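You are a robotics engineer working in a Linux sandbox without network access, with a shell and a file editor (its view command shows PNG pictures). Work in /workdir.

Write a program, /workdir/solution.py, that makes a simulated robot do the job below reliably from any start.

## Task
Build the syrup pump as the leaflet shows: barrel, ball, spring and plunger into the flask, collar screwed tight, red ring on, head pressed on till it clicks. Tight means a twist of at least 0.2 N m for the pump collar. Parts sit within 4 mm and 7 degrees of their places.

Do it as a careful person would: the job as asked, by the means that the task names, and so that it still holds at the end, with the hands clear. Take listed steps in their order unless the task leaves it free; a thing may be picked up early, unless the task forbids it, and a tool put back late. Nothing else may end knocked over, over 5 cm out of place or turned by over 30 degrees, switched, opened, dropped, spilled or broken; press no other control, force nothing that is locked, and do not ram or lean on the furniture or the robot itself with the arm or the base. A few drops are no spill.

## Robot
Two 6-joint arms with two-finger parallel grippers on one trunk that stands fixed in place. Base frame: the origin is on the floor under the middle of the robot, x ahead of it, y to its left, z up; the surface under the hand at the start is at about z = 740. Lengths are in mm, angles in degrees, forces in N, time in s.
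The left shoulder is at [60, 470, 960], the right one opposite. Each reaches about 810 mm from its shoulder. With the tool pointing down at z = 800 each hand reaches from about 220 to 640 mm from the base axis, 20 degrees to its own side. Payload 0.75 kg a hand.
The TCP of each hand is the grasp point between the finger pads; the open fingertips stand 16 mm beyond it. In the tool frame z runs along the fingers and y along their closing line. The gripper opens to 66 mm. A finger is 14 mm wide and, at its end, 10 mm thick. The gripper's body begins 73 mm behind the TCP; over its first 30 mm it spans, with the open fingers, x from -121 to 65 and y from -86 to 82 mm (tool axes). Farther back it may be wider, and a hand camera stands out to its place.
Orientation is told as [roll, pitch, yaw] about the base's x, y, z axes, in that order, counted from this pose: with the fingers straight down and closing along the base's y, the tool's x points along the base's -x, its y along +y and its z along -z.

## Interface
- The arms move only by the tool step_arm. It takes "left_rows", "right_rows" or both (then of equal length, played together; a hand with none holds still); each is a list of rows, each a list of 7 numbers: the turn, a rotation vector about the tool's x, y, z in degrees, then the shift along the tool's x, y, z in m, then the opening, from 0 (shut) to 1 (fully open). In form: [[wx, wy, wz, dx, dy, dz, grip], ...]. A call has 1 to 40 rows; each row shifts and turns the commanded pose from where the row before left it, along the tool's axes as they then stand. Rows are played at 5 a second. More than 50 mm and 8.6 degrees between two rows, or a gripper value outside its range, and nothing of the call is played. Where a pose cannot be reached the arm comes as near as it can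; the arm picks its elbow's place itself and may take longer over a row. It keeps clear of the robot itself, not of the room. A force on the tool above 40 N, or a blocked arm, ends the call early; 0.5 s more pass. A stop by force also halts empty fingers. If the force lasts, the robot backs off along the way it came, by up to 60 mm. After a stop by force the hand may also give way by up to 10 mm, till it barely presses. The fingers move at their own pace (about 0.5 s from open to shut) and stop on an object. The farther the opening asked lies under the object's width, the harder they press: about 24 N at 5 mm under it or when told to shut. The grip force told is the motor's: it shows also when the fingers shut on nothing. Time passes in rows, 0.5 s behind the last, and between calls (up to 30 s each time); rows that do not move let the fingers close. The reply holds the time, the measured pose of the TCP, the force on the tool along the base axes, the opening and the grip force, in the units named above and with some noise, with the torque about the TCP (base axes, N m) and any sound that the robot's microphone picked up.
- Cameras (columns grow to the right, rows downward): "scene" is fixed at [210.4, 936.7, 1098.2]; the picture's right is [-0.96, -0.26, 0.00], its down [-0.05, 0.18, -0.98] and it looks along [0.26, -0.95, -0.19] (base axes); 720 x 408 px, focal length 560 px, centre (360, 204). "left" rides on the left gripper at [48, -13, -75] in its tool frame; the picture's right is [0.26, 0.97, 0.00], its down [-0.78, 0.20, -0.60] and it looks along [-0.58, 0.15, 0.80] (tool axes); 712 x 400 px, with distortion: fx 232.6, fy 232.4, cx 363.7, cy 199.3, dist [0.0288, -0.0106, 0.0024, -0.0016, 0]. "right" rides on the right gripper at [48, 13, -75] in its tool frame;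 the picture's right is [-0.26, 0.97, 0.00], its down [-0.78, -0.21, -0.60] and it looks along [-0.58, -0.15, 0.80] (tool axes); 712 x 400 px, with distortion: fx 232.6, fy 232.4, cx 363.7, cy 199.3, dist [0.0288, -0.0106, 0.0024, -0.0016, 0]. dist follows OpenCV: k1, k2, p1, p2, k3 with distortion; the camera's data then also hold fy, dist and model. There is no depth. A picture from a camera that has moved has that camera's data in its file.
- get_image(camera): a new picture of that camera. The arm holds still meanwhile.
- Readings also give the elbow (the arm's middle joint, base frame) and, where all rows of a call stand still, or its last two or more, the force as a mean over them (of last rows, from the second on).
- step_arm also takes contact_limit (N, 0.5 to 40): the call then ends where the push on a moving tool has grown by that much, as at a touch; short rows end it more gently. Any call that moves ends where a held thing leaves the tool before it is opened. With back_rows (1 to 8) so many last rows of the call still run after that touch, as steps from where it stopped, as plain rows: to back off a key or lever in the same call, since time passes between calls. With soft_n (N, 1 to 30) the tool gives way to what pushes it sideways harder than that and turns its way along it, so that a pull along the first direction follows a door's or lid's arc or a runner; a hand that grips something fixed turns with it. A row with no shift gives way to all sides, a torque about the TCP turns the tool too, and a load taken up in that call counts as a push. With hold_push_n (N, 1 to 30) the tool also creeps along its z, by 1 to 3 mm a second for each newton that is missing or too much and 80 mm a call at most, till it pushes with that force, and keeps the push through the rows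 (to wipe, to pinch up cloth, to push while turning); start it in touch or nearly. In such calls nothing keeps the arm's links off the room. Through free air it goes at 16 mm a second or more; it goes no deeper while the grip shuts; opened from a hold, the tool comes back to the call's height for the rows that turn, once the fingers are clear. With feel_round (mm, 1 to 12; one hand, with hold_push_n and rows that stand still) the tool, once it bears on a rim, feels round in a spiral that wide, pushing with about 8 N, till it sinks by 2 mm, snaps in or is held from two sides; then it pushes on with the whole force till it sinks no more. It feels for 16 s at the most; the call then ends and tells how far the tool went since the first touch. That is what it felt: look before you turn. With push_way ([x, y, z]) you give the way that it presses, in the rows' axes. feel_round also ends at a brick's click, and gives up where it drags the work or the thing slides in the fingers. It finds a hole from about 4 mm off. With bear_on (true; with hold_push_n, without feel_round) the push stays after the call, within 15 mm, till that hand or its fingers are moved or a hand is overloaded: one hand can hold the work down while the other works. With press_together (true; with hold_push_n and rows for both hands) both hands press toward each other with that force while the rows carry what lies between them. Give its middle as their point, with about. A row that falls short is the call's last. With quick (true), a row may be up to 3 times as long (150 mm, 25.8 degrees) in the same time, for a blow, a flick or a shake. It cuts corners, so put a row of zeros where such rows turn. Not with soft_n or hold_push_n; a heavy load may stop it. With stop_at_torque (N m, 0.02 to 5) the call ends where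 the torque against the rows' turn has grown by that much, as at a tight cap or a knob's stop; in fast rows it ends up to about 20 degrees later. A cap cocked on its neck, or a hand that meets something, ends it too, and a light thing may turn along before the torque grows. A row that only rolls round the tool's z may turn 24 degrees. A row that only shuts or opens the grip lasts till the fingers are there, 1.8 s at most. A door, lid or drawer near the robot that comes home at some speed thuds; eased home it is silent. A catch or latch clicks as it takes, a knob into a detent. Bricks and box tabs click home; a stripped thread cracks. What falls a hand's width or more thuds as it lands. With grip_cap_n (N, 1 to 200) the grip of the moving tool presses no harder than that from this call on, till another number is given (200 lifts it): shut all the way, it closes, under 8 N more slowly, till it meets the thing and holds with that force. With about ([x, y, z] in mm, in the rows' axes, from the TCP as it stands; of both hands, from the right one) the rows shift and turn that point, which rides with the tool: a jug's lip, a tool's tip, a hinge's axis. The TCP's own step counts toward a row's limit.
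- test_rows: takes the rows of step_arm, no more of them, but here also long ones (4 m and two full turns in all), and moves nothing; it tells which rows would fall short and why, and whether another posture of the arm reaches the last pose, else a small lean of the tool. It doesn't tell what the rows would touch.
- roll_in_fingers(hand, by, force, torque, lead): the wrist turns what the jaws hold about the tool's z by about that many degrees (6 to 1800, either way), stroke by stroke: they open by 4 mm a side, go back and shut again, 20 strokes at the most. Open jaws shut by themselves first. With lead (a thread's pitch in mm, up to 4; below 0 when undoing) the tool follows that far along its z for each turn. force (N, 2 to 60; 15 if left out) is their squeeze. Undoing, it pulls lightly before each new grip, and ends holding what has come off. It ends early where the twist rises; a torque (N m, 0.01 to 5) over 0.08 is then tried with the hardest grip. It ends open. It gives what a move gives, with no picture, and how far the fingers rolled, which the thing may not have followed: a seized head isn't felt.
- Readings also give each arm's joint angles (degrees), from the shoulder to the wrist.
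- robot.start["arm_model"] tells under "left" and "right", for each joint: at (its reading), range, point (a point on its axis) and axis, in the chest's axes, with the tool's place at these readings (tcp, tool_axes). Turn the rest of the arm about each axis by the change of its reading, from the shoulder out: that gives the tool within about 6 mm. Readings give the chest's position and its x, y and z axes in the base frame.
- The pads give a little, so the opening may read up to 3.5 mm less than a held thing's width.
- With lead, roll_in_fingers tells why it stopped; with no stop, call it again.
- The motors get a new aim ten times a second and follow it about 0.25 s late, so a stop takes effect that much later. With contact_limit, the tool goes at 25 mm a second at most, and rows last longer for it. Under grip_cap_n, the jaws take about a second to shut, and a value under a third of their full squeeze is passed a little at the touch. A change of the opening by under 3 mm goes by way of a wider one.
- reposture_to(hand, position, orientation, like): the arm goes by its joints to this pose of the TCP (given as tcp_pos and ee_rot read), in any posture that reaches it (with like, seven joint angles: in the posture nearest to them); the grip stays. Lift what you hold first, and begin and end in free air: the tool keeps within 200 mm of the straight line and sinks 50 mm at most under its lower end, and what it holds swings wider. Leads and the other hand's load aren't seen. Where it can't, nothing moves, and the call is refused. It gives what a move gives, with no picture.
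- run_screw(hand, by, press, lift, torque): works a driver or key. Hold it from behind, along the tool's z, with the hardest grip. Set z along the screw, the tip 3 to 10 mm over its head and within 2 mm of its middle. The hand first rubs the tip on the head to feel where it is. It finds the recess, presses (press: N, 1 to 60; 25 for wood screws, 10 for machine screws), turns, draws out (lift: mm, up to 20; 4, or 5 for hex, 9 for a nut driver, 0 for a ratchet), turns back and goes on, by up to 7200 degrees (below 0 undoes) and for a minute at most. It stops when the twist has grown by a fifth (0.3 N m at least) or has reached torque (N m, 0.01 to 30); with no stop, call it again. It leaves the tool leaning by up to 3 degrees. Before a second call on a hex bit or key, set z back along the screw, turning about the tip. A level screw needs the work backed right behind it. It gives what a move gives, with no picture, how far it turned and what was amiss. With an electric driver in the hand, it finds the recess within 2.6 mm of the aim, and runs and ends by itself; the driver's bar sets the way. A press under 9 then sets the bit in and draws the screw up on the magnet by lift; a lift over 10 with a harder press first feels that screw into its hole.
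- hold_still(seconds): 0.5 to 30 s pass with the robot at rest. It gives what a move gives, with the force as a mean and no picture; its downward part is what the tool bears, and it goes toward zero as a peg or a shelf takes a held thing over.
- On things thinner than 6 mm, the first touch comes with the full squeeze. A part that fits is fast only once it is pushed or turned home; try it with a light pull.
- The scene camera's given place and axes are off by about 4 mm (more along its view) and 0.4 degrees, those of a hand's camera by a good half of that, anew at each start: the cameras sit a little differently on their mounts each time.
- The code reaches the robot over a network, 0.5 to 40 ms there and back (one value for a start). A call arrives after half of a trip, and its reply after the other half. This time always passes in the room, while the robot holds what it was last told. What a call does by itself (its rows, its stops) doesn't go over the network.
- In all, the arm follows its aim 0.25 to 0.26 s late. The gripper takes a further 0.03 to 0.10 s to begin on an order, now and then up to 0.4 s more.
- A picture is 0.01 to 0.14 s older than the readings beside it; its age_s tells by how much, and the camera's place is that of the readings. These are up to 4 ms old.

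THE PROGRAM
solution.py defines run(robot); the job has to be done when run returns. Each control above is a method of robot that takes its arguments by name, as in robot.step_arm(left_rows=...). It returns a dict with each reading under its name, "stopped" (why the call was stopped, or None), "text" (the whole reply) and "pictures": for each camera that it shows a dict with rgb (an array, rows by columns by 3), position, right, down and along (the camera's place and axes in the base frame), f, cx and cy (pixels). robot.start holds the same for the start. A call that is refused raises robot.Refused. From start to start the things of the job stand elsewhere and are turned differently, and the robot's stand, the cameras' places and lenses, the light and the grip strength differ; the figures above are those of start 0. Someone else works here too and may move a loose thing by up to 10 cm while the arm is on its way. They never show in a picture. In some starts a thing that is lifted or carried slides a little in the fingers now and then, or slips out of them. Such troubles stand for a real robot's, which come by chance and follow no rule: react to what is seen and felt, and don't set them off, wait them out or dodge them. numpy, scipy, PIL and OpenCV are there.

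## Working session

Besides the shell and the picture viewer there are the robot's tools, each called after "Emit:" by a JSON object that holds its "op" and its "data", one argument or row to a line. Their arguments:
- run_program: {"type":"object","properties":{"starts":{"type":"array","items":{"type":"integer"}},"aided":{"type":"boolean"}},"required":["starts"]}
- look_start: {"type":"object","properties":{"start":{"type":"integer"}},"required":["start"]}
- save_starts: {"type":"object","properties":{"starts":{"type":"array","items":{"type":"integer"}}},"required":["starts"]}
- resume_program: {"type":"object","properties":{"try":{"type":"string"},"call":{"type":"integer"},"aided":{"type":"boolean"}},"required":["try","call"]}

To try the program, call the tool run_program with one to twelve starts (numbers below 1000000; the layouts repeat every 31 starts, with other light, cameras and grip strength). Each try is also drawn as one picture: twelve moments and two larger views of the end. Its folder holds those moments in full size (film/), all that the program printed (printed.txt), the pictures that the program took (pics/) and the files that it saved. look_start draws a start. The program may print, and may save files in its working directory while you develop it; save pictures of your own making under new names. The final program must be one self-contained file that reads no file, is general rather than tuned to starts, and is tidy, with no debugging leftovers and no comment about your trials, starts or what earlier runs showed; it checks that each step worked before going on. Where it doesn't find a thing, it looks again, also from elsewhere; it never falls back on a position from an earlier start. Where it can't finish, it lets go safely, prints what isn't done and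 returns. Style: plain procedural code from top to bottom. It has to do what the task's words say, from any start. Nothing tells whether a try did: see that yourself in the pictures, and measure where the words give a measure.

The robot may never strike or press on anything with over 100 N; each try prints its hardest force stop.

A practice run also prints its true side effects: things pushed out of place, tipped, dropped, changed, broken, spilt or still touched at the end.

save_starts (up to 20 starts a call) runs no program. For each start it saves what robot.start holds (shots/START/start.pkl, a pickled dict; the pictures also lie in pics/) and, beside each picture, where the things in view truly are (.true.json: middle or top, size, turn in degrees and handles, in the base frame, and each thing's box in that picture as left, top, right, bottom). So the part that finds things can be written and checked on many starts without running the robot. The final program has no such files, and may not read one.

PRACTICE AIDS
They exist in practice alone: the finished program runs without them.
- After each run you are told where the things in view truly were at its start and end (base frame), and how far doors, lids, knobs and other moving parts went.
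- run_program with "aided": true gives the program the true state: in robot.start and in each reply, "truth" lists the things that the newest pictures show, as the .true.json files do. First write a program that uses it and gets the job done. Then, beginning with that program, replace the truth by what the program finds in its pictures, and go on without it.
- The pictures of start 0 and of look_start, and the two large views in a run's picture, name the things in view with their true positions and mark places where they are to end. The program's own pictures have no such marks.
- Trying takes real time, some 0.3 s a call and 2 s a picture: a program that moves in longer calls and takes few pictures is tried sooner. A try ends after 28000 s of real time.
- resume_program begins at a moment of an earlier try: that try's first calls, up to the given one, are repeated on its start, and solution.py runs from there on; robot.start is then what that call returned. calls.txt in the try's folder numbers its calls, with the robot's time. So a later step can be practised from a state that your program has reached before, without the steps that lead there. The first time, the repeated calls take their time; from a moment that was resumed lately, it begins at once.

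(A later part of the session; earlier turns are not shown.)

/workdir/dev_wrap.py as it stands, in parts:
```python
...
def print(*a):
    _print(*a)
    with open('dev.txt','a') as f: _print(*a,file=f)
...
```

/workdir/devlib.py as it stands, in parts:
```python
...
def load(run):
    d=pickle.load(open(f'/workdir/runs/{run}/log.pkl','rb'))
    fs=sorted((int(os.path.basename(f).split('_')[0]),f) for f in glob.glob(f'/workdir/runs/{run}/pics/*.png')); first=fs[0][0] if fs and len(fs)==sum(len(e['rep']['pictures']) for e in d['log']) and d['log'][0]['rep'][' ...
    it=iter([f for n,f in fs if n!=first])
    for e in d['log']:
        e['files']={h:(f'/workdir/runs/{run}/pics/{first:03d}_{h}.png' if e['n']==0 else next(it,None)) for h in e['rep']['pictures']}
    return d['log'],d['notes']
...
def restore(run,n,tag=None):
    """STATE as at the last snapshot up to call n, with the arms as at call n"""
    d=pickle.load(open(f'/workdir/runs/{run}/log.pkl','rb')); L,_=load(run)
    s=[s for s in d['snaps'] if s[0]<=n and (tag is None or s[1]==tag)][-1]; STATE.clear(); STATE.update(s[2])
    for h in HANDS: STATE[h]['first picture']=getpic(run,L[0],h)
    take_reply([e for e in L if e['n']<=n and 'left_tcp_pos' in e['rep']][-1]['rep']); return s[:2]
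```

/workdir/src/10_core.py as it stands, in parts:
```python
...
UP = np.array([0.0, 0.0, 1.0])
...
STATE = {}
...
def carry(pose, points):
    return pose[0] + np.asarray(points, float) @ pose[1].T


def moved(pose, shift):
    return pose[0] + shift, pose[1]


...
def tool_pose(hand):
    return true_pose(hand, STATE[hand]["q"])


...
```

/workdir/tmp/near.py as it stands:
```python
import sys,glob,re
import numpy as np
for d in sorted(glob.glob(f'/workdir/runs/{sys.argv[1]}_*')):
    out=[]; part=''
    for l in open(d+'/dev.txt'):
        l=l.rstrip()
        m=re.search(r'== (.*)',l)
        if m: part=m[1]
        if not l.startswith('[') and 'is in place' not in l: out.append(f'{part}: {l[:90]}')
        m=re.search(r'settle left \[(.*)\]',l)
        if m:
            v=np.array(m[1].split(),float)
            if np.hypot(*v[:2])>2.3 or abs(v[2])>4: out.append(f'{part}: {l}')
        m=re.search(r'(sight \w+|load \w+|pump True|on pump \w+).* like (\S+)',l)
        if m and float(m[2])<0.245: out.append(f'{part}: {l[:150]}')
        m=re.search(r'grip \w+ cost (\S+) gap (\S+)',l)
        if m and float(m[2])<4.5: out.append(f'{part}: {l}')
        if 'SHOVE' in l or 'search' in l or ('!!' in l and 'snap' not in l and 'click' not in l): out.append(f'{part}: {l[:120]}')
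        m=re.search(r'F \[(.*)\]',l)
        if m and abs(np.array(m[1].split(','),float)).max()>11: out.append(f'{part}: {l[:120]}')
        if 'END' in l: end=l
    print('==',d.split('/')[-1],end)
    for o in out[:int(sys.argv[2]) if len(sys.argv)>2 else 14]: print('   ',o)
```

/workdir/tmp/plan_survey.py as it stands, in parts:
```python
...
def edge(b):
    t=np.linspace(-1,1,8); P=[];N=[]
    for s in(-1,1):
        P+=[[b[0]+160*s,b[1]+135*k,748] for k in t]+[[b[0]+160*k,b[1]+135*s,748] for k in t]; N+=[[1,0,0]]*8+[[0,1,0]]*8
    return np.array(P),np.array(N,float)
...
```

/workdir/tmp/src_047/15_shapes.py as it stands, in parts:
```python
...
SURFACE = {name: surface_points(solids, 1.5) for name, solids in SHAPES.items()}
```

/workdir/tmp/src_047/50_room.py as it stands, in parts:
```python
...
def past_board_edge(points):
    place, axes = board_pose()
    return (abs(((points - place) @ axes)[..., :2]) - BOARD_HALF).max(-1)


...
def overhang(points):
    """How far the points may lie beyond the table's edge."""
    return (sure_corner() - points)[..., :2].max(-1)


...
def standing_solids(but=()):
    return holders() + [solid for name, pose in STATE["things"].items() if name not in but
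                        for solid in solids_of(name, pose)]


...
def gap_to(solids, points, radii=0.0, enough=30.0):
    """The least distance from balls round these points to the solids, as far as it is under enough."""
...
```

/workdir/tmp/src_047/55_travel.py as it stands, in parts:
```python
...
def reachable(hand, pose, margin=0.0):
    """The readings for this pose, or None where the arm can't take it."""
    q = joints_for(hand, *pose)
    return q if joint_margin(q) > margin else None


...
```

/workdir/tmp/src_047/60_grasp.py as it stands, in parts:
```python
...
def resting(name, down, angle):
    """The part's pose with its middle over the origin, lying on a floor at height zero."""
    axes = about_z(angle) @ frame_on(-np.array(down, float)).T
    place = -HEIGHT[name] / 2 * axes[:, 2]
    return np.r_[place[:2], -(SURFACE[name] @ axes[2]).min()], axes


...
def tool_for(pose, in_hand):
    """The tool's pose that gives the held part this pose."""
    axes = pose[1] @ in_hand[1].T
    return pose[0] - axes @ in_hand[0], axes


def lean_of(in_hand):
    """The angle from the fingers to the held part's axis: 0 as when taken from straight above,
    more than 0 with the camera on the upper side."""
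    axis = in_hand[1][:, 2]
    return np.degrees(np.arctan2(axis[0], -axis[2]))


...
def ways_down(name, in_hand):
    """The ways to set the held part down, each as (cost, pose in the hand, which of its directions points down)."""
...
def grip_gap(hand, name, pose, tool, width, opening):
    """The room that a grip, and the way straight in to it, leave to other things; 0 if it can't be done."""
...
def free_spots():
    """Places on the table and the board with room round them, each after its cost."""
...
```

Emit:
{"op": "run_program", "data": {
  "starts": [229,234,235,236,237,238,239,240,241,242,243,244],
  "aided": true
}}

```text
start 229: the program ran to its end; ended at 748 s after 559 calls; force stops 0; side effects: none; picture: runs/048_start229/film.png
truly, at the start (base frame, mm): syrup flask middle [495.0, 290.0, 815.0], turned -40.0 degrees; pump barrel middle [339.0, -79.0, 760.0], turned 80.0 degrees; valve ball middle [450.0, -65.0, 754.0], turned -36.0 degrees; pump spring middle [322.0, -134.0, 763.0], turned 176.0 degrees; pump plunger middle [513.0, -32.0, 785.0], turned -90.0 degrees; portion ring middle [352.0, 285.0, 746.0], turned -25.0 degrees; pump collar middle [449.0, -183.0, 755.0], turned 90.0 degrees; pump head middle [371.0, 20.0, 762.0], turned 59.0 degrees; pump parts board middle [408.0, -36.0, 766.0], turned -90.0 degrees
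truly, at the end (base frame, mm): syrup flask middle [494.0, 290.0, 815.0], turned -42.0 degrees; pump plunger middle [493.0, 290.0, 906.0], turned 153.0 degrees; portion ring middle [493.0, 290.0, 903.0], turned -17.0 degrees; pump collar middle [494.0, 290.0, 886.0], turned -71.0 degrees; pump head middle [479.0, 275.0, 944.0], turned -42.0 degrees
the barrel is in place
the ball is in place
the spring is in place
the plunger is in place
the collar is in place
the ring is in place
the head is in place

start 234: the program ran to its end; ended at 837 s after 639 calls; force stops 0; side effects: none; picture: runs/048_start234/film.png
truly, at the start (base frame, mm): syrup flask middle [434.0, 287.0, 815.0], turned -47.0 degrees; pump barrel middle [442.0, -216.0, 752.0], turned -104.0 degrees; valve ball middle [282.0, -33.0, 754.0], turned -117.0 degrees; pump spring middle [323.0, -192.0, 747.0], turned -11.0 degrees; pump plunger middle [530.0, -30.0, 785.0], turned -90.0 degrees; portion ring middle [362.0, 175.0, 746.0], turned -132.0 degrees; pump collar middle [553.0, 252.0, 750.0], turned -155.0 degrees; pump head middle [467.0, -37.0, 762.0], turned -36.0 degrees; pump parts board middle [425.0, -35.0, 766.0], turned -90.0 degrees; pump leaflet middle [719.0, 221.0, 873.0], turned -90.0 degrees
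truly, at the end (base frame, mm): syrup flask middle [434.0, 287.0, 815.0], turned -48.0 degrees; pump plunger middle [434.0, 287.0, 906.0], turned -146.0 degrees; portion ring middle [434.0, 287.0, 903.0], turned -80.0 degrees; pump collar middle [434.0, 287.0, 886.0], turned -137.0 degrees; pump head middle [421.0, 273.0, 945.0], turned -48.0 degrees
the barrel is in place
the ball is in place
the spring is in place
the plunger is in place
the collar is in place
the ring is in place
the head is in place

start 235: the program ran to its end; ended at 849 s after 629 calls; force stops 0; side effects: none; picture: runs/048_start235/film.png
truly, at the start (base frame, mm): syrup flask middle [466.0, 270.0, 815.0], turned 148.0 degrees; pump barrel middle [481.0, 24.0, 760.0], turned -5.0 degrees; valve ball middle [524.0, -197.0, 754.0], turned -38.0 degrees; pump spring middle [373.0, -131.0, 763.0], turned -50.0 degrees; pump plunger middle [530.0, -80.0, 785.0], turned -90.0 degrees; portion ring middle [454.0, 168.0, 746.0], turned -2.0 degrees; pump collar middle [472.0, -99.0, 758.0], turned -99.0 degrees; pump head middle [472.0, -281.0, 754.0], turned 107.0 degrees; pump parts board middle [425.0, -85.0, 766.0], turned -90.0 degrees
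truly, at the end (base frame, mm): syrup flask middle [465.0, 271.0, 815.0], turned 147.0 degrees; pump plunger middle [465.0, 271.0, 906.0], turned -118.0 degrees; portion ring middle [464.0, 270.0, 903.0], turned 31.0 degrees; pump collar middle [465.0, 271.0, 886.0], turned -56.0 degrees; pump head middle [476.0, 287.0, 945.0], turned 147.0 degrees
the barrel is in place
the ball is in place
the spring is in place
the plunger is in place
the collar is in place
the ring is in place
the head is in place

start 236: the program ran to its end; ended at 915 s after 673 calls; force stops 0; side effects: none; picture: runs/048_start236/film.png
truly, at the start (base frame, mm): syrup flask middle [404.0, 99.0, 815.0], turned 3.0 degrees; pump barrel middle [477.0, -53.0, 760.0], turned 70.0 degrees; valve ball middle [370.0, -193.0, 754.0], turned 81.0 degrees; pump spring middle [305.0, -353.0, 755.0], turned 38.0 degrees; pump plunger middle [480.0, -180.0, 785.0], turned -90.0 degrees; portion ring middle [307.0, 91.0, 746.0], turned -116.0 degrees; pump collar middle [307.0, -6.0, 750.0], turned 99.0 degrees; pump head middle [367.0, -259.0, 762.0], turned 94.0 degrees; pump parts board middle [375.0, -185.0, 766.0], turned -90.0 degrees; pump leaflet middle [661.0, 54.0, 873.0], turned -91.0 degrees
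truly, at the end (base frame, mm): syrup flask middle [403.0, 99.0, 815.0], turned 2.0 degrees; portion ring middle [403.0, 99.0, 903.0], turned 149.0 degrees; pump collar middle [403.0, 99.0, 886.0], turned 123.0 degrees; pump head middle [404.0, 79.0, 944.0], turned 2.0 degrees; scrap tray middle [435.0, 660.0, 755.0], turned -90.0 degrees; pump parts board middle [375.0, -185.0, 766.0], turned -90.0 degrees
the barrel is in place
the ball is in place
the spring is in place
the plunger is in place
the collar is in place
the ring is in place
the head is in place

start 237: the program ran to its end; ended at 908 s after 672 calls; force stops 0; side effects: none; picture: runs/048_start237/film.png
truly, at the start (base frame, mm): syrup flask middle [357.0, 158.0, 815.0], turned -34.0 degrees; pump barrel middle [477.0, -185.0, 760.0], turned 16.0 degrees; valve ball middle [458.0, -308.0, 746.0], turned 66.0 degrees; pump spring middle [302.0, -264.0, 763.0], turned 122.0 degrees; pump plunger middle [530.0, -130.0, 785.0], turned -90.0 degrees; portion ring middle [455.0, 92.0, 746.0], turned -49.0 degrees; pump collar middle [623.0, -123.0, 750.0], turned 83.0 degrees; pump head middle [515.0, -52.0, 762.0], turned -121.0 degrees; pump parts board middle [425.0, -135.0, 766.0], turned -90.0 degrees; pump leaflet middle [699.0, 135.0, 873.0], turned -90.0 degrees
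truly, at the end (base frame, mm): syrup flask middle [356.0, 158.0, 815.0], turned -34.0 degrees; pump plunger middle [356.0, 158.0, 906.0], turned 26.0 degrees; portion ring middle [356.0, 158.0, 903.0], turned -82.0 degrees; pump collar middle [356.0, 158.0, 886.0], turned 164.0 degrees; pump head middle [345.0, 141.0, 945.0], turned -35.0 degrees
the barrel is in place
the ball is in place
the spring is in place
the plunger is in place
the collar is in place
the ring is in place
the head is in place

start 238: the program ran to its end; ended at 960 s after 698 calls; force stops 0; side effects: none; picture: runs/048_start238/film.png
truly, at the start (base frame, mm): syrup flask middle [375.0, 120.0, 815.0], turned 96.0 degrees; pump barrel middle [342.0, -365.0, 760.0], turned -52.0 degrees; valve ball middle [314.0, -201.0, 754.0], turned 140.0 degrees; pump spring middle [377.0, -297.0, 763.0], turned -51.0 degrees; pump plunger middle [516.0, -243.0, 785.0], turned -91.0 degrees; portion ring middle [371.0, -43.0, 746.0], turned 165.0 degrees; pump collar middle [668.0, -314.0, 750.0], turned -145.0 degrees; pump head middle [453.0, -1.0, 754.0], turned -75.0 degrees; pump parts board middle [411.0, -245.0, 766.0], turned -91.0 degrees; pump leaflet middle [690.0, 141.0, 873.0], turned -91.0 degrees
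truly, at the end (base frame, mm): syrup flask middle [372.0, 124.0, 815.0], turned 95.0 degrees; pump plunger middle [373.0, 124.0, 906.0], turned 151.0 degrees; portion ring middle [372.0, 124.0, 903.0], turned -178.0 degrees; pump collar middle [372.0, 124.0, 886.0], turned -67.0 degrees; pump head middle [393.0, 125.0, 944.0], turned 95.0 degrees; scrap tray middle [485.0, 610.0, 755.0], turned -90.0 degrees; pump parts board middle [411.0, -245.0, 766.0], turned -91.0 degrees
the barrel is in place
the ball is in place
the spring is in place
the plunger is in place
the collar did not go on
the collar is in place
the ring is in place
the head is in place

start 239: the program ran to its end; ended at 869 s after 611 calls; force stops 0; side effects: pump head is still touched; picture: runs/048_start239/film.png
truly, at the start (base frame, mm): syrup flask middle [392.0, 208.0, 815.0], turned 156.0 degrees; pump barrel middle [544.0, -181.0, 760.0], turned -101.0 degrees; valve ball middle [484.0, -261.0, 754.0], turned 21.0 degrees; pump spring middle [552.0, -93.0, 763.0], turned 148.0 degrees; pump plunger middle [517.0, -126.0, 785.0], turned -93.0 degrees; portion ring middle [360.0, -6.0, 754.0], turned -157.0 degrees; pump collar middle [461.0, -308.0, 750.0], turned 6.0 degrees; pump head middle [677.0, -150.0, 754.0], turned 1.0 degrees; pump parts board middle [412.0, -126.0, 766.0], turned -93.0 degrees; pump leaflet middle [703.0, 140.0, 873.0], turned -93.0 degrees
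truly, at the end (base frame, mm): syrup flask middle [392.0, 208.0, 815.0], turned 155.0 degrees; pump plunger middle [392.0, 209.0, 906.0], turned -56.0 degrees; portion ring middle [392.0, 209.0, 903.0], turned -149.0 degrees; pump collar middle [392.0, 208.0, 886.0], turned 16.0 degrees; pump head middle [674.0, -150.0, 781.0], turned -3.0 degrees; pump parts board middle [412.0, -126.0, 766.0], turned -93.0 degrees; pump leaflet middle [703.0, 140.0, 873.0], turned -93.0 degrees; scrap tray middle [485.0, 710.0, 755.0], turned -90.0 degrees
the barrel is in place
the ball is in place
the spring is in place
the plunger is in place
the collar is in place
the ring is in place
there is no place to set the head down
there is no place to set the head down
there is no place to set the head down
there is no place to set the head down
there is no place to set the head down
there is no place to set the head down
there is no place to set the head down
there is no place to set the head down
there is no place to set the head down
there is no place to set the head down
there is no place to set the head down
there is no place to set the head down
there is no place to set the head down
there is no place to set the head down
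there is no place to set the head down
there is no place to set the head down
there is no place to set the head down
there is no place to set the head down
there is no place to set the head down
there is no place to set the head down
there is no place to set the head down
there is no place to set the head down
there is no place to set the head down
Not done: head, because the head could not be put on
there is no place to set the head down
there is no place to set the head down
there is no place to set the head down

start 240: the program ran to its end; ended at 894 s after 665 calls; force stops 0; side effects: none; picture: runs/048_start240/film.png
truly, at the start (base frame, mm): syrup flask middle [381.0, 134.0, 815.0], turned 107.0 degrees; pump barrel middle [626.0, -60.0, 752.0], turned 45.0 degrees; valve ball middle [301.0, -205.0, 754.0], turned -46.0 degrees; pump spring middle [506.0, -61.0, 763.0], turned 85.0 degrees; pump plunger middle [521.0, -97.0, 785.0], turned -88.0 degrees; portion ring middle [509.0, 148.0, 746.0], turned -75.0 degrees; pump collar middle [540.0, 30.0, 758.0], turned 133.0 degrees; pump head middle [542.0, -205.0, 762.0], turned -30.0 degrees; pump parts board middle [416.0, -105.0, 766.0], turned -88.0 degrees; pump leaflet middle [710.0, 180.0, 873.0], turned -90.0 degrees
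truly, at the end (base frame, mm): syrup flask middle [381.0, 135.0, 815.0], turned 106.0 degrees; pump plunger middle [381.0, 135.0, 906.0], turned 32.0 degrees; portion ring middle [381.0, 135.0, 903.0], turned -88.0 degrees; pump collar middle [381.0, 135.0, 886.0], turned 116.0 degrees; pump head middle [400.0, 141.0, 944.0], turned 106.0 degrees
the right arm was stopped on its way: stopped in row 16 (right hand): the held thing left the tool; the commanded pose is now the measured one
the barrel has slipped out of the fingers
the barrel is in place
the ball is in place
the spring is in place
the plunger is in place
the collar is in place
the ring is in place
the head is in place

start 241: the program ran to its end; ended at 902 s after 670 calls; force stops 0; side effects: none; picture: runs/048_start241/film.png
truly, at the start (base frame, mm): syrup flask middle [350.0, 299.0, 815.0], turned 158.0 degrees; pump barrel middle [563.0, -46.0, 754.0], turned 64.0 degrees; valve ball middle [307.0, -143.0, 754.0], turned 6.0 degrees; pump spring middle [523.0, 40.0, 763.0], turned 142.0 degrees; pump plunger middle [480.0, -30.0, 785.0], turned -90.0 degrees; portion ring middle [427.0, 182.0, 746.0], turned 119.0 degrees; pump collar middle [509.0, -139.0, 758.0], turned -104.0 degrees; pump head middle [389.0, -40.0, 762.0], turned 95.0 degrees; pump parts board middle [375.0, -35.0, 766.0], turned -90.0 degrees; pump leaflet middle [604.0, 326.0, 873.0], turned -90.0 degrees
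truly, at the end (base frame, mm): syrup flask middle [312.0, 374.0, 815.0], turned 147.0 degrees; pump plunger middle [312.0, 374.0, 906.0], turned -23.0 degrees; portion ring middle [311.0, 374.0, 903.0], turned 154.0 degrees; pump collar middle [312.0, 374.0, 886.0], turned 8.0 degrees; pump head middle [324.0, 391.0, 944.0], turned 147.0 degrees; pump leaflet middle [604.0, 326.0, 873.0], turned -90.0 degrees
the flask was not where it had been
the barrel is in place
the ball is in place
the spring is in place
the plunger is in place
the collar is in place
the ring is in place
the head is in place

start 242: the program ran to its end; ended at 797 s after 601 calls; force stops 0; side effects: none; picture: runs/048_start242/film.png
truly, at the start (base frame, mm): syrup flask middle [555.0, 287.0, 815.0], turned -52.0 degrees; pump barrel middle [575.0, -140.0, 760.0], turned 22.0 degrees; valve ball middle [381.0, 4.0, 754.0], turned 118.0 degrees; pump spring middle [423.0, -44.0, 763.0], turned 96.0 degrees; pump plunger middle [578.0, -28.0, 785.0], turned -87.0 degrees; portion ring middle [455.0, 89.0, 754.0], turned -170.0 degrees; pump collar middle [498.0, -136.0, 758.0], turned -51.0 degrees; pump head middle [549.0, 128.0, 751.0], turned 125.0 degrees; pump parts board middle [473.0, -38.0, 766.0], turned -87.0 degrees
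truly, at the end (base frame, mm): syrup flask middle [554.0, 288.0, 815.0], turned -52.0 degrees; portion ring middle [554.0, 288.0, 903.0], turned -144.0 degrees; pump collar middle [554.0, 288.0, 886.0], turned -3.0 degrees; pump head middle [539.0, 275.0, 945.0], turned -51.0 degrees
the barrel is in place
the ball is in place
the spring is in place
the plunger is in place
the collar is in place
the ring is in place
the head is in place

start 243: the program ran to its end; ended at 903 s after 672 calls; force stops 0; side effects: none; picture: runs/048_start243/film.png
truly, at the start (base frame, mm): syrup flask middle [407.0, 158.0, 815.0], turned -160.0 degrees; pump barrel middle [453.0, -82.0, 760.0], turned 131.0 degrees; valve ball middle [258.0, -161.0, 754.0], turned -25.0 degrees; pump spring middle [319.0, -176.0, 763.0], turned 148.0 degrees; pump plunger middle [480.0, -130.0, 785.0], turned -90.0 degrees; portion ring middle [317.0, -22.0, 754.0], turned 74.0 degrees; pump collar middle [418.0, 53.0, 750.0], turned 169.0 degrees; pump head middle [392.0, -231.0, 762.0], turned 102.0 degrees; pump parts board middle [375.0, -135.0, 766.0], turned -90.0 degrees; pump leaflet middle [654.0, 197.0, 873.0], turned -92.0 degrees
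truly, at the end (base frame, mm): syrup flask middle [407.0, 158.0, 815.0], turned -161.0 degrees; pump plunger middle [406.0, 158.0, 906.0], turned -12.0 degrees; portion ring middle [406.0, 158.0, 903.0], turned 95.0 degrees; pump collar middle [407.0, 158.0, 886.0], turned 165.0 degrees; pump head middle [399.0, 177.0, 945.0], turned -161.0 degrees
the barrel is in place
the ball is in place
the spring is in place
the plunger is in place
the collar is in place
the ring is in place
the head is in place

start 244: the program ran to its end; ended at 883 s after 661 calls; force stops 0; side effects: none; picture: runs/048_start244/film.png
truly, at the start (base frame, mm): syrup flask middle [367.0, 241.0, 815.0], turned 119.0 degrees; pump barrel middle [538.0, 106.0, 752.0], turned -24.0 degrees; valve ball middle [401.0, -269.0, 754.0], turned -44.0 degrees; pump spring middle [257.0, -269.0, 747.0], turned 88.0 degrees; pump plunger middle [539.0, -151.0, 785.0], turned -89.0 degrees; portion ring middle [431.0, 104.0, 746.0], turned 106.0 degrees; pump collar middle [590.0, -143.0, 758.0], turned 40.0 degrees; pump head middle [349.0, 101.0, 754.0], turned -53.0 degrees; pump parts board middle [434.0, -158.0, 766.0], turned -89.0 degrees; pump leaflet middle [720.0, 123.0, 873.0], turned -90.0 degrees
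truly, at the end (base frame, mm): syrup flask middle [366.0, 241.0, 815.0], turned 118.0 degrees; pump plunger middle [367.0, 242.0, 906.0], turned 76.0 degrees; portion ring middle [366.0, 241.0, 903.0], turned 120.0 degrees; pump collar middle [366.0, 241.0, 886.0], turned 51.0 degrees; pump head middle [385.0, 251.0, 944.0], turned 118.0 degrees; scrap tray middle [485.0, 710.0, 755.0], turned -90.0 degrees
the barrel is in place
the ball is in place
the spring is in place
the plunger is in place
the right arm was stopped on its way: stopped in row 11 (right hand): the held thing left the tool; the commanded pose is now the measured one
the collar has slipped out of the fingers
the collar is in place
the ring is in place
the head is in place
```

```bash
cd /workdir; sed -n '/add head/,$p' runs/048_start239/dev.txt | cut -c1-200 | head -20; python3 tmp/near.py 048 8 | grep -v 'load ring\|load ball'; cat > tmp/t.py <<'EOF'
from devlib import *
run='048_start239'; D=pickle.load(open(f'/workdir/runs/{run}/log.pkl','rb'))
n=[s[0] for s in D['snaps'] if s[1]=='down'][-5]; print(restore(run,n,'down'))
arm=STATE['right']; print(arm['in_hand'],arm['pinch'],lean_of(arm['in_hand']),arm['q'],tool_pose('right'))
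print([(round(c,1),d) for c,w,d in ways_down('head',arm['in_hand'])])
print({k:v[0] for k,v in STATE['things'].items()},STATE['board'],STATE['leaflet'][0])
name,width,spots='head',arm['pinch'][1],free_spots()[:180]
for cost,way,down in ways_down(name,arm['in_hand']):
    res={}
    for angle in range(0,360,20):
        rest=resting(name,down,angle)
        for more,spot in spots:
            pose=moved(rest,spot); q=reachable('right',tool_for(pose,way),2)
            if q is None: r='unreach'
            else:
                points,tool=carry(pose,SURFACE[name][::20]),tool_for(pose,way); edge=past_board_edge(points)
                if not (edge.max()<-5 or edge.min()>12): r='edge'
                elif overhang(points).max()>=-8: r='over'
                elif gap_to(standing_solids(),points)<=20: r='gap'
                else: r='gripgap %.0f'%grip_gap('right',name,moved(pose,5*UP),moved(tool,5*UP),width,width+12)
            res[r]=res.get(r,0)+1
    print(down,res)
EOF
./py tmp/t.py
```

```text
[589 808s] == add head
[597 821s] sight head moved [-0.19  1.9   2.46] ax [-0. -0.  1.] like 0.53
[597 821s] grip right cost 14.8 gap 22.3 pinch (22, 32) tilt 35
[609 836s] load head like 0.50 d [ 0.42  0.2  -1.96] lean 35.0>34.3 y 0.3 w 30.8 <err [-6.8  3.2  4.9] tilt 0/4>
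[609 836s] took head [('right', 30.8, 33.0)]
[609 836s] put down right
there is no place to set the head down
[609 836s] regain
[609 836s] put down right
there is no place to set the head down
[609 836s] regain
[609 836s] put down right
there is no place to set the head down
[609 836s] regain
[609 836s] put down right
there is no place to set the head down
[609 836s] regain
[609 836s] put down right
there is no place to set the head down
[609 836s] regain
== 048_start229 [559 748s] END cpu 82
== 048_start234 [639 837s] END cpu 96
    add spring: [195 282s] settle left [-1.27 -0.68 -4.15]
    add plunger: [279 389s] load plunger like 0.21 d [-0.63  0.07  1.06] lean -29.0>-28.9 y -0.1 w 8.4 <err [ 5.9 -3.1 -0.2] tilt 0/1>
== 048_start235 [629 850s] END cpu 102
    add barrel: [102 161s] load barrel like 0.20 d [-0.23  0.14  0.88] lean 105.9>106.3 y -0.1 w 22.4 <err [-1.3  3.8 -0.8] tilt 1/1>
== 048_start236 [673 915s] END cpu 109
== 048_start237 [672 908s] END cpu 106
== 048_start238 [698 960s] END cpu 108
    add collar: the collar did not go on
== 048_start239 [611 869s] END cpu 222
    add barrel: [84 126s] settle left [2.23 1.98 3.65]
    add head: there is no place to set the head down
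    add head: there is no place to set the head down
    add head: there is no place to set the head down
    add head: there is no place to set the head down
    add head: there is no place to set the head down
    add head: there is no place to set the head down
== 048_start240 [665 894s] END cpu 107
    add barrel: [94 141s] !! step_arm thud stopped in row 16 (right hand): the held thing left the tool; the commanded pose is now the m
    add barrel: the right arm was stopped on its way: stopped in row 16 (right hand): the held thing left 
    add barrel: the barrel has slipped out of the fingers
    add barrel: [95 142s] search barrel
== 048_start241 [670 902s] END cpu 97
    add barrel: the flask was not where it had been
    add collar: [402 548s] let go collar held at [ 1.25 -0.17  1.82] F [0.5, -0.6, 11.9]
== 048_start242 [601 797s] END cpu 93
== 048_start243 [672 903s] END cpu 105
== 048_start244 [661 883s] END cpu 92
    add spring: [191 265s] sight spring moved [-15.1   -2.05  -7.5 ] ax [ 1.   -0.02  0.  ] like 0.24
    add plunger: [296 412s] settle left [-2.2   2.28 -1.63]
    add collar: [347 472s] !! step_arm None stopped in row 11 (right hand): the held thing left the tool; the commanded pose is now the 
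    add collar: the right arm was stopped on its way: stopped in row 11 (right hand): the held thing left 
    add collar: the collar has slipped out of the fingers
    add collar: [348 473s] search collar
(609, 'down')
(array([-8.33,  0.09, 24.33]), array([[-0.57,  0.59,  0.56],
       [ 0.72,  0.69,  0.  ],
       [-0.39,  0.41, -0.83]])) (22, 32) 34.3477936038155 [ 26.78  63.95  43.42  14.04  39.32 149.87] (array([ 659.61, -133.09,  787.23]), array([[ 0.57,  0.72,  0.39],
       [ 0.6 , -0.69,  0.4 ],
       [ 0.56,  0.  , -0.83]]))
[(np.float64(2.3), (0, 0, -1)), (np.float64(14.9), (-0.7, 0.7, -0.25))]
{'flask': array([382.86, 210.05, 740.35]), 'barrel': array([382.86, 210.05, 755.35]), 'plunger': array([383.24, 210.26, 868.62]), 'collar': array([382.8 , 209.66, 876.57]), 'ring': array([382.86, 210.05, 896.65])} [ 403.15 -123.43   -2.68] [594.27 146.33 740.  ]
(0, 0, -1) {'edge': 291, 'gripgap 0': 873, 'unreach': 1984, 'gap': 84, 'over': 8}
(-0.7, 0.7, -0.25) {'edge': 236, 'gripgap 0': 845, 'unreach': 2111, 'gap': 9, 'over': 39}
```

```bash
cd /workdir; wc -l src/*.py; cat src/60_grasp.py
```

```text
   372 src/10_core.py
    69 src/15_shapes.py
   178 src/20_camera.py
   117 src/30_calibrate.py
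   168 src/40_outline.py
   113 src/50_room.py
   173 src/55_travel.py
   304 src/60_grasp.py
   260 src/65_find.py
   278 src/66_search.py
   121 src/70_handle.py
   317 src/80_build.py
  2470 total


# ---------------------------------------------------------------- choosing grips

# Where on its axis a part may be pinched: the height, its width there and what speaks against it.
PINCHES = {"barrel": ((108, 23.5, 0), (122, 23.5, 0.5), (88, 23.5, 1), (48, 8, 3), (25, 8, 5), (9, 8, 8)),
           "ball": ((6, 12, 0),), "spring": ((22, 15.2, 0), (8, 15.2, 0.3), (15, 15.2, 1.5)),
           "plunger": ((60, 10, 0), (42, 10, 2)), "collar": ((10, 43, 0),), "ring": ((6.5, 22, 0),),
           "head": ((22, 32, 0), (5, 22, 2))}
PAD = np.array([3.0, 0.0, 9.0])

# Heights of a part's lower end over the flask's foot: where it belongs, where it first meets the pump,
# and the span in which it may be let go.
SEAT = {"barrel": 15, "ball": 86, "spring": 99, "plunger": 129, "collar": 136, "ring": 156.3, "head": 190}
ENTRY = {"barrel": 150, "ball": 153, "spring": 153, "plunger": 153, "collar": 203.3, "ring": 203.3, "head": 203.3}
LET_GO = {"barrel": (25, 71), "ball": (151, 161), "spring": (135, 145), "plunger": (131, 141), "collar": (143, 145),
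          "ring": (159, 189), "head": (194, 198)}
UNFASTENED = {"collar": 8, "head": 6}

# The ways to set a part down: which of its own directions points down, and what speaks against it.
SET_DOWN = {"barrel": [((1, 0, -0.065), 0)], "ball": [((0, 0, -1), 0)], "spring": [((0, 0, -1), 0), ((1, 0, 0), 10)],
            "plunger": [((0, 0, -1), 0), ((1, 0, 0.055), 5)], "collar": [((0, 0, -1), 0), ((1, 0, 0), 7)],
            "ring": [((0, 0, -1), 0), ((1, 0, 0), 7)],
            "head": [((0, 0, -1), 0), ((0.2, 0.96, -0.2), 6), ((0.2, -0.96, -0.2), 6), ((0, 1, 0.12), 9), ((0, -1, 0.12), 9),
                     ((-0.7, 0.7, -0.25), 12), ((-0.7, -0.7, -0.25), 12), ((0, 0, 1), 25)]}
BOTH_REACH = np.array([345.0, 20.0, 0.0])


def resting(name, down, angle):
    """The part's pose with its middle over the origin, lying on a floor at height zero."""
    axes = about_z(angle) @ frame_on(-np.array(down, float)).T
    place = -HEIGHT[name] / 2 * axes[:, 2]
    return np.r_[place[:2], -(SURFACE[name] @ axes[2]).min()], axes


def on_pump(height, angle=0.0):
    return STATE["things"]["flask"][0] + height * UP, about_z(angle)


def is_over_pump(place):
    return np.linalg.norm((place - on_pump(0)[0])[:2]) < 12


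def pump_solids(but=()):
    """The flask and what shows of the parts already on it."""
    return [solid for name in ["flask"] + STATE["built"] if name in STATE["things"] and name not in but
            for solid in solids_of(name, STATE["things"][name])]


def unchecked_solids():
    """The part that has been let go on the pump and is still to be looked at."""
    return [solid for name in STATE["unchecked"] for solid in solids_of(name, STATE["things"][name])]


def in_front_of(name):
    """What may hide a part; of the pump, also the dark inside of the barrel."""
    bore = [rod(on_pump(90)[0], on_pump(151)[0], 9)] if "barrel" in STATE["built"] else []
    return standing_solids(but=(name,)) + bore


def tool_for(pose, in_hand):
    """The tool's pose that gives the held part this pose."""
    axes = pose[1] @ in_hand[1].T
    return pose[0] - axes @ in_hand[0], axes


def lean_of(in_hand):
    """The angle from the fingers to the held part's axis: 0 as when taken from straight above,
    more than 0 with the camera on the upper side."""
    axis = in_hand[1][:, 2]
    return np.degrees(np.arctan2(axis[0], -axis[2]))


def lean_cost(name, lean):
    """What speaks against this lean: the hand's camera can't tell how deep in the fingers a crosswise spring sits."""
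    return (name != "barrel") * abs(lean) / 25 + (name == "spring") * max(abs(lean - 15) - 38, 0) / 4


def ways_held(name, in_hand):
    """The poses in the hand that come to the same for this part; a round part's x points away from the hand."""
    if name == "head":
        return [in_hand]
    ways, axis = [], in_hand[1][:, 2]
    if name == "ball":
        uprights = [about_y(-lean) @ -UP for lean in (0, -12, 12, -24, 24)]
    else:
        uprights = [axis, -axis] if name in ("spring", "ring") else [axis]
    for z in uprights:
        x = unit(np.cross([0, 1, 0], z))
        x = x if x[2] >= 0 else -x
        ways.append((middle_of(name, in_hand) - HEIGHT[name] / 2 * z, np.column_stack([x, np.cross(z, x), z])))
    return ways


def let_go_height(name, in_hand, width):
    """How low the part can be brought before the fingers come too near the pump; None if that is too high."""
    points, radii = (np.concatenate(part) for part in zip(*[hand_points("left", width + more) for more in (0, 12)]))
    for height in np.arange(LET_GO[name][0], LET_GO[name][1] + 1, 2):
        if gap_to(pump_solids(), carry(tool_for(on_pump(height), in_hand), points), radii, 3) > 1.8:
            return height
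    return None


def way_onto_pump(name, in_hand, width, margin):
    """How the left hand best brings the part on: (cost, pose in the hand, heading, height to let go), or None."""
    options = []
    for way in ways_held(name, in_hand):
        height = let_go_height(name, way, width) if -52 < lean_of(way) < 125 else None
        for angle in range(0, 360, 15) if height else ():
            path = [reachable("left", tool_for(on_pump(z, angle), way), margin) for z in (height, ENTRY[name] + 16)]
            if path[0] is not None and path[1] is not None and abs(path[0] - path[1]).max() < 60:
                options.append((max(map(posture_cost, path)) + lean_cost(name, lean_of(way)), way, angle, height, path))
    others = standing_solids(but=["flask", name] + STATE["built"])
    for *plan, path in cheapest_first(options)[:20]:
        if is_clear("left", path, width + 12, others, None, 2 + margin, 2 + margin) \
                and is_clear("left", path, width + 12, pump_solids(), None, 1, 1):
            return plan
    return None


def ways_down(name, in_hand):
    """The ways to set the held part down, each as (cost, pose in the hand, which of its directions points down)."""
    ways = []
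    for way in ways_held(name, in_hand):
        for down, cost in SET_DOWN[name]:
            tool = tool_for(resting(name, down, 0), way)
            tilt, points = angle_between(tool[1][:, 2], -UP), carry(tool, hand_points("left", 40)[0])
            if tilt < 56 and points[:, 2].min() > -4 and points[2 * len(FINGER_POINTS):, 2].min() > 5:
                ways.append((cost + tilt / 15 + 6 * abs(tool[1][2, 1]), way, down))
    return ways


def grip_options(hand, name, pose, pinch):
    """Tool poses within reach that would pinch the part across its axis, each after its cost."""
    height, width, against = pinch
    axis, centre = pose[1][:, 2], carry(pose, (0, 0, height))
    level = unit(np.cross(UP, axis) + 1e-6 * heading(bearing(centre - shoulder(hand)) + 90))
    tips = np.vstack([on_finger(FINGER_POINTS[:18], width + 9, side) for side in (-1, 1)])
    options = []
    for around in range(0, 360, 10 if abs(axis[2]) > 0.5 else 4):
        across = turn(around * axis) @ level
        if abs(across[2]) > 0.65:
            continue
        down = unit(across[2] * across - UP)
        for tilt in range(-60, 61, 5):
            along = turn(tilt * across) @ down
            axes = np.column_stack([np.cross(across, along), across, along])
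            place = centre - axes @ PAD
            short = max(1.5 - floor_distance(carry((place, axes), tips)).min(), 0) / -along[2]
            q = reachable(hand, (place - short * along, axes)) if short < 4.6 + width / 9 else None
            if q is not None:
                cost = against + abs(tilt) / 12 + 8 * abs(across[2]) + short / 3 + posture_cost(q)
                options.append((cost, (place - short * along, axes)))
    return options


def grip_gap(hand, name, pose, tool, width, opening):
    """The room that a grip, and the way straight in to it, leave to other things; 0 if it can't be done."""
    others, own = standing_solids(but=(name,)), solids_of(name, pose)

    def room(stops):
        least = np.inf
        for shift, apart in stops:
            q = reachable(hand, moved(tool, shift), -1)
            if q is None:
                return 0
            to_things, to_table = arm_gaps(hand, q, apart, others)
            points, radii = arm_points(hand, q, apart)
            least = min(least, to_things, 2 * (floor_distance(points) - radii)[2 * len(FINGER_POINTS):].min(),
                        past_board_edge(points[points[:, 2] < BOARD_Z + 1]).min(initial=30))
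            if least < 1.5 or to_table < 1 or gap_to(own, points, radii, 4) < min((apart - width) / 2 - 1, 2):
                return 0
        return least

    at_part = room([(0, opening), (0, width)])
    return at_part and min(at_part, max(room([(length * way, opening) for length in (12, 24, 40)])
                                        for way in (UP, -tool[1][:, 2])))


def cost_onward(hand, name, in_hand, width, detour):
    """What it still takes to get a part held like this onto the pump; detour is the cost of setting it down first."""
    plan = way_onto_pump(name, in_hand, width, 5) if hand == "left" else None
    return plan[0] if plan else detour + min([way[0] for way in ways_down(name, in_hand)], default=np.inf)


def choose_grip(name, pose, detour, like=None):
    """The best grip on the part, or None. With like, an earlier choice, one near to that is preferred."""
    options = []
    for hand in HANDS if detour < np.inf else ("left",):
        for pinch in PINCHES[name]:
            for cost, tool in grip_options(hand, name, pose, pinch):
                if like:
                    cost += 2 * (hand != like["hand"]) + min(np.linalg.norm(turn_of(tool[1].T @ like["tool"][1])) / 12, 2)
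                options.append((cost + (detour if hand == "right" else 0), cost, hand, tool, pinch))
    best, onward = {"cost": np.inf}, {}
    for least, cost, hand, tool, (height, width, _) in cheapest_first(options):
        if least >= best["cost"]:
            break
        in_hand = relative(tool, pose)
        key = hand, height, round(lean_of(in_hand) / 5), round(in_hand[1][1, 0] * 4) * (name == "head")
        if key not in onward:
            onward[key] = cost_onward(hand, name, in_hand, width, detour)
        for opening, narrow in ((width + 9, 2), (min(width + 16, FULL_OPEN), 0)):
            gap = grip_gap(hand, name, pose, tool, width, opening) if cost + onward[key] < best["cost"] else 0
            if not gap:
                break
            total = cost + onward[key] + narrow + max(14 - gap, 0) / 2.5 + 2 * max(4 - gap, 0)
            if total < best["cost"]:
                best = {"cost": total, "hand": hand, "tool": tool, "pinch": (height, width), "opening": opening, "gap": gap}
    return best if best["cost"] < np.inf else None


def along_with(name):
    """The names of the things that move when this one does."""
    names = ["flask"] + STATE["built"] + STATE["unchecked"] if name == "flask" else [name]
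    return [name for name in names if name in STATE["things"]]


def shift_thing(name, shift):
    for other in along_with(name):
        STATE["things"][other] = moved(STATE["things"][other], shift)


def push_from(name, shift):
    """The hand and the tool's pose from which shut fingertips can best give the thing this shift, or None."""
    things, way, options = STATE["things"], unit(shift), []
    own = [solid for other in along_with(name) for solid in solids_of(other, things[other])]
    centre = carry(things[name], (0, 0, PINCHES[name][0][0] if name in PINCHES else 0))
    leans = [(0, 0)] + [(tilt, aside) for tilt in (14, 28, 42, 56) for aside in (0, 40, -40, 75, -75, 110, -110)]
    for hand, (tilt, aside), angle in [(hand, lean, angle) for hand in HANDS for lean in leans for angle in range(0, 360, 30)]:
        axes = about_z(bearing(centre - shoulder(hand)) + aside) @ about_y(180 - tilt) @ about_z(angle)
        points = hand_points(hand, 0)[0] @ axes.T
        place = np.r_[centre[:2], floor_under(centre) + (15 if name == "flask" else 3)] - points[points[:, 2].argmin()]
        q = reachable(hand, (place, axes))
        if q is not None:
            options.append((tilt / 15 + posture_cost(q) + 2 * abs(way @ axes[:, 1]), hand, place, axes, points))
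    for _, hand, place, axes, points in cheapest_first(options):
        tips = points[:, 2] < points[:, 2].min() + 20
        while gap_to(own, place + points[tips]) < 7:
            place = place - 3 * way
        path = [reachable(hand, (place + share * (shift + 7 * way), axes)) for share in (0, 0.33, 0.67, 1)]
        if gap_to(own, place + points) > 6.9 and all(q is not None for q in path) \
                and is_clear(hand, path, 0, standing_solids(but=along_with(name)), None, 3, 2) \
                and way_out(hand, (place, axes), 0, standing_solids())[0] > 2:
            return hand, (place, axes)
    return None


def choose_shove(name, detour):
    """How to free a part that can't be gripped: what to shove, its shift, the hand and the tool's first pose."""
    for shoved, length in ((name, 30), (name, 55), ("flask", 30), ("flask", 45), (name, 80)):
        points, options = carry(STATE["things"][shoved], SURFACE[shoved][::10]), []
        for shift in length * circle(12):
            swept = np.vstack([points + share * shift for share in (0.33, 0.67, 1)])
            free = min(gap_to(standing_solids(but=along_with(shoved)), swept), leaflet_distance(swept).min(),
                       floor_distance(swept).min() + 2) > 0
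            push = free and overhang(swept).max() < max(overhang(points).max(), -10) and push_from(shoved, shift)
            shift_thing(shoved, shift)
            grip = push and choose_grip(name, STATE["things"][name], detour)
            shift_thing(shoved, -shift)
            if grip:
                options.append((grip["cost"], shoved, shift, *push))
        if options:
            return cheapest_first(options)[0][1:]
    raise Trouble(f"there is no way to get at the {name}")


def free_spots():
    """Places on the table and the board with room round them, each after its cost."""
    spots = shifts_within((105, 180, 0), 15) + [max(sure_corner()[0], 240) + 135, BOTH_REACH[1], 0]
    spots[:, 2] = floor_under(spots)
    room = np.min([distance_to(solid, spots + 5 * UP) for solid in standing_solids()], 0)
    costs = np.linalg.norm((spots - BOTH_REACH)[:, :2], axis=1) / 50 + np.maximum(75 - room, 0) / 12
    return cheapest_first([(cost, spot) for cost, spot in zip(costs, spots) if abs(past_board_edge(spot)) > 18])


def choose_place(hand):
    """Where the hand best sets its part down for the left hand to take: (the part's pose, its pose in the hand)."""
    arm = STATE[hand]
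    name, width, spots, options = arm["holds"], arm["pinch"][1], free_spots()[:180], []
    for cost, way, down in ways_down(name, arm["in_hand"]):
        for angle in range(0, 360, 20):
            rest = resting(name, down, angle)
            for more, spot in spots:
                q = reachable(hand, tool_for(moved(rest, spot), way), 2)
                if q is not None:
                    options.append((cost + more + posture_cost(q), moved(rest, spot), way, down))
    found = []
    for cost, pose, way, down in cheapest_first(options):
        if found and cost + 3 > cheapest_first(found)[0][0]:
            break
        tried = [other for _, other, _, side in found if side == down]
        alike = any(np.linalg.norm(pose[0] - other[0]) < 40 and np.trace(pose[1].T @ other[1]) > 2 for other in tried)
        if alike or len(tried) > 8:
            continue
        points, tool = carry(pose, SURFACE[name][::20]), tool_for(pose, way)
        edge = past_board_edge(points)
        if (edge.max() < -5 or edge.min() > 12) and overhang(points).max() < -8 and gap_to(standing_solids(), points) > 20 \
                and grip_gap(hand, name, moved(pose, 5 * UP), moved(tool, 5 * UP), width, width + 12) > 6:
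            grip = choose_grip(name, pose, np.inf)
            found.append((cost + (grip["cost"] if grip else 30), pose, way, down))
    if not found:
        raise Trouble(f"there is no place to set the {name} down")
    return cheapest_first(found)[0][1:3]
```

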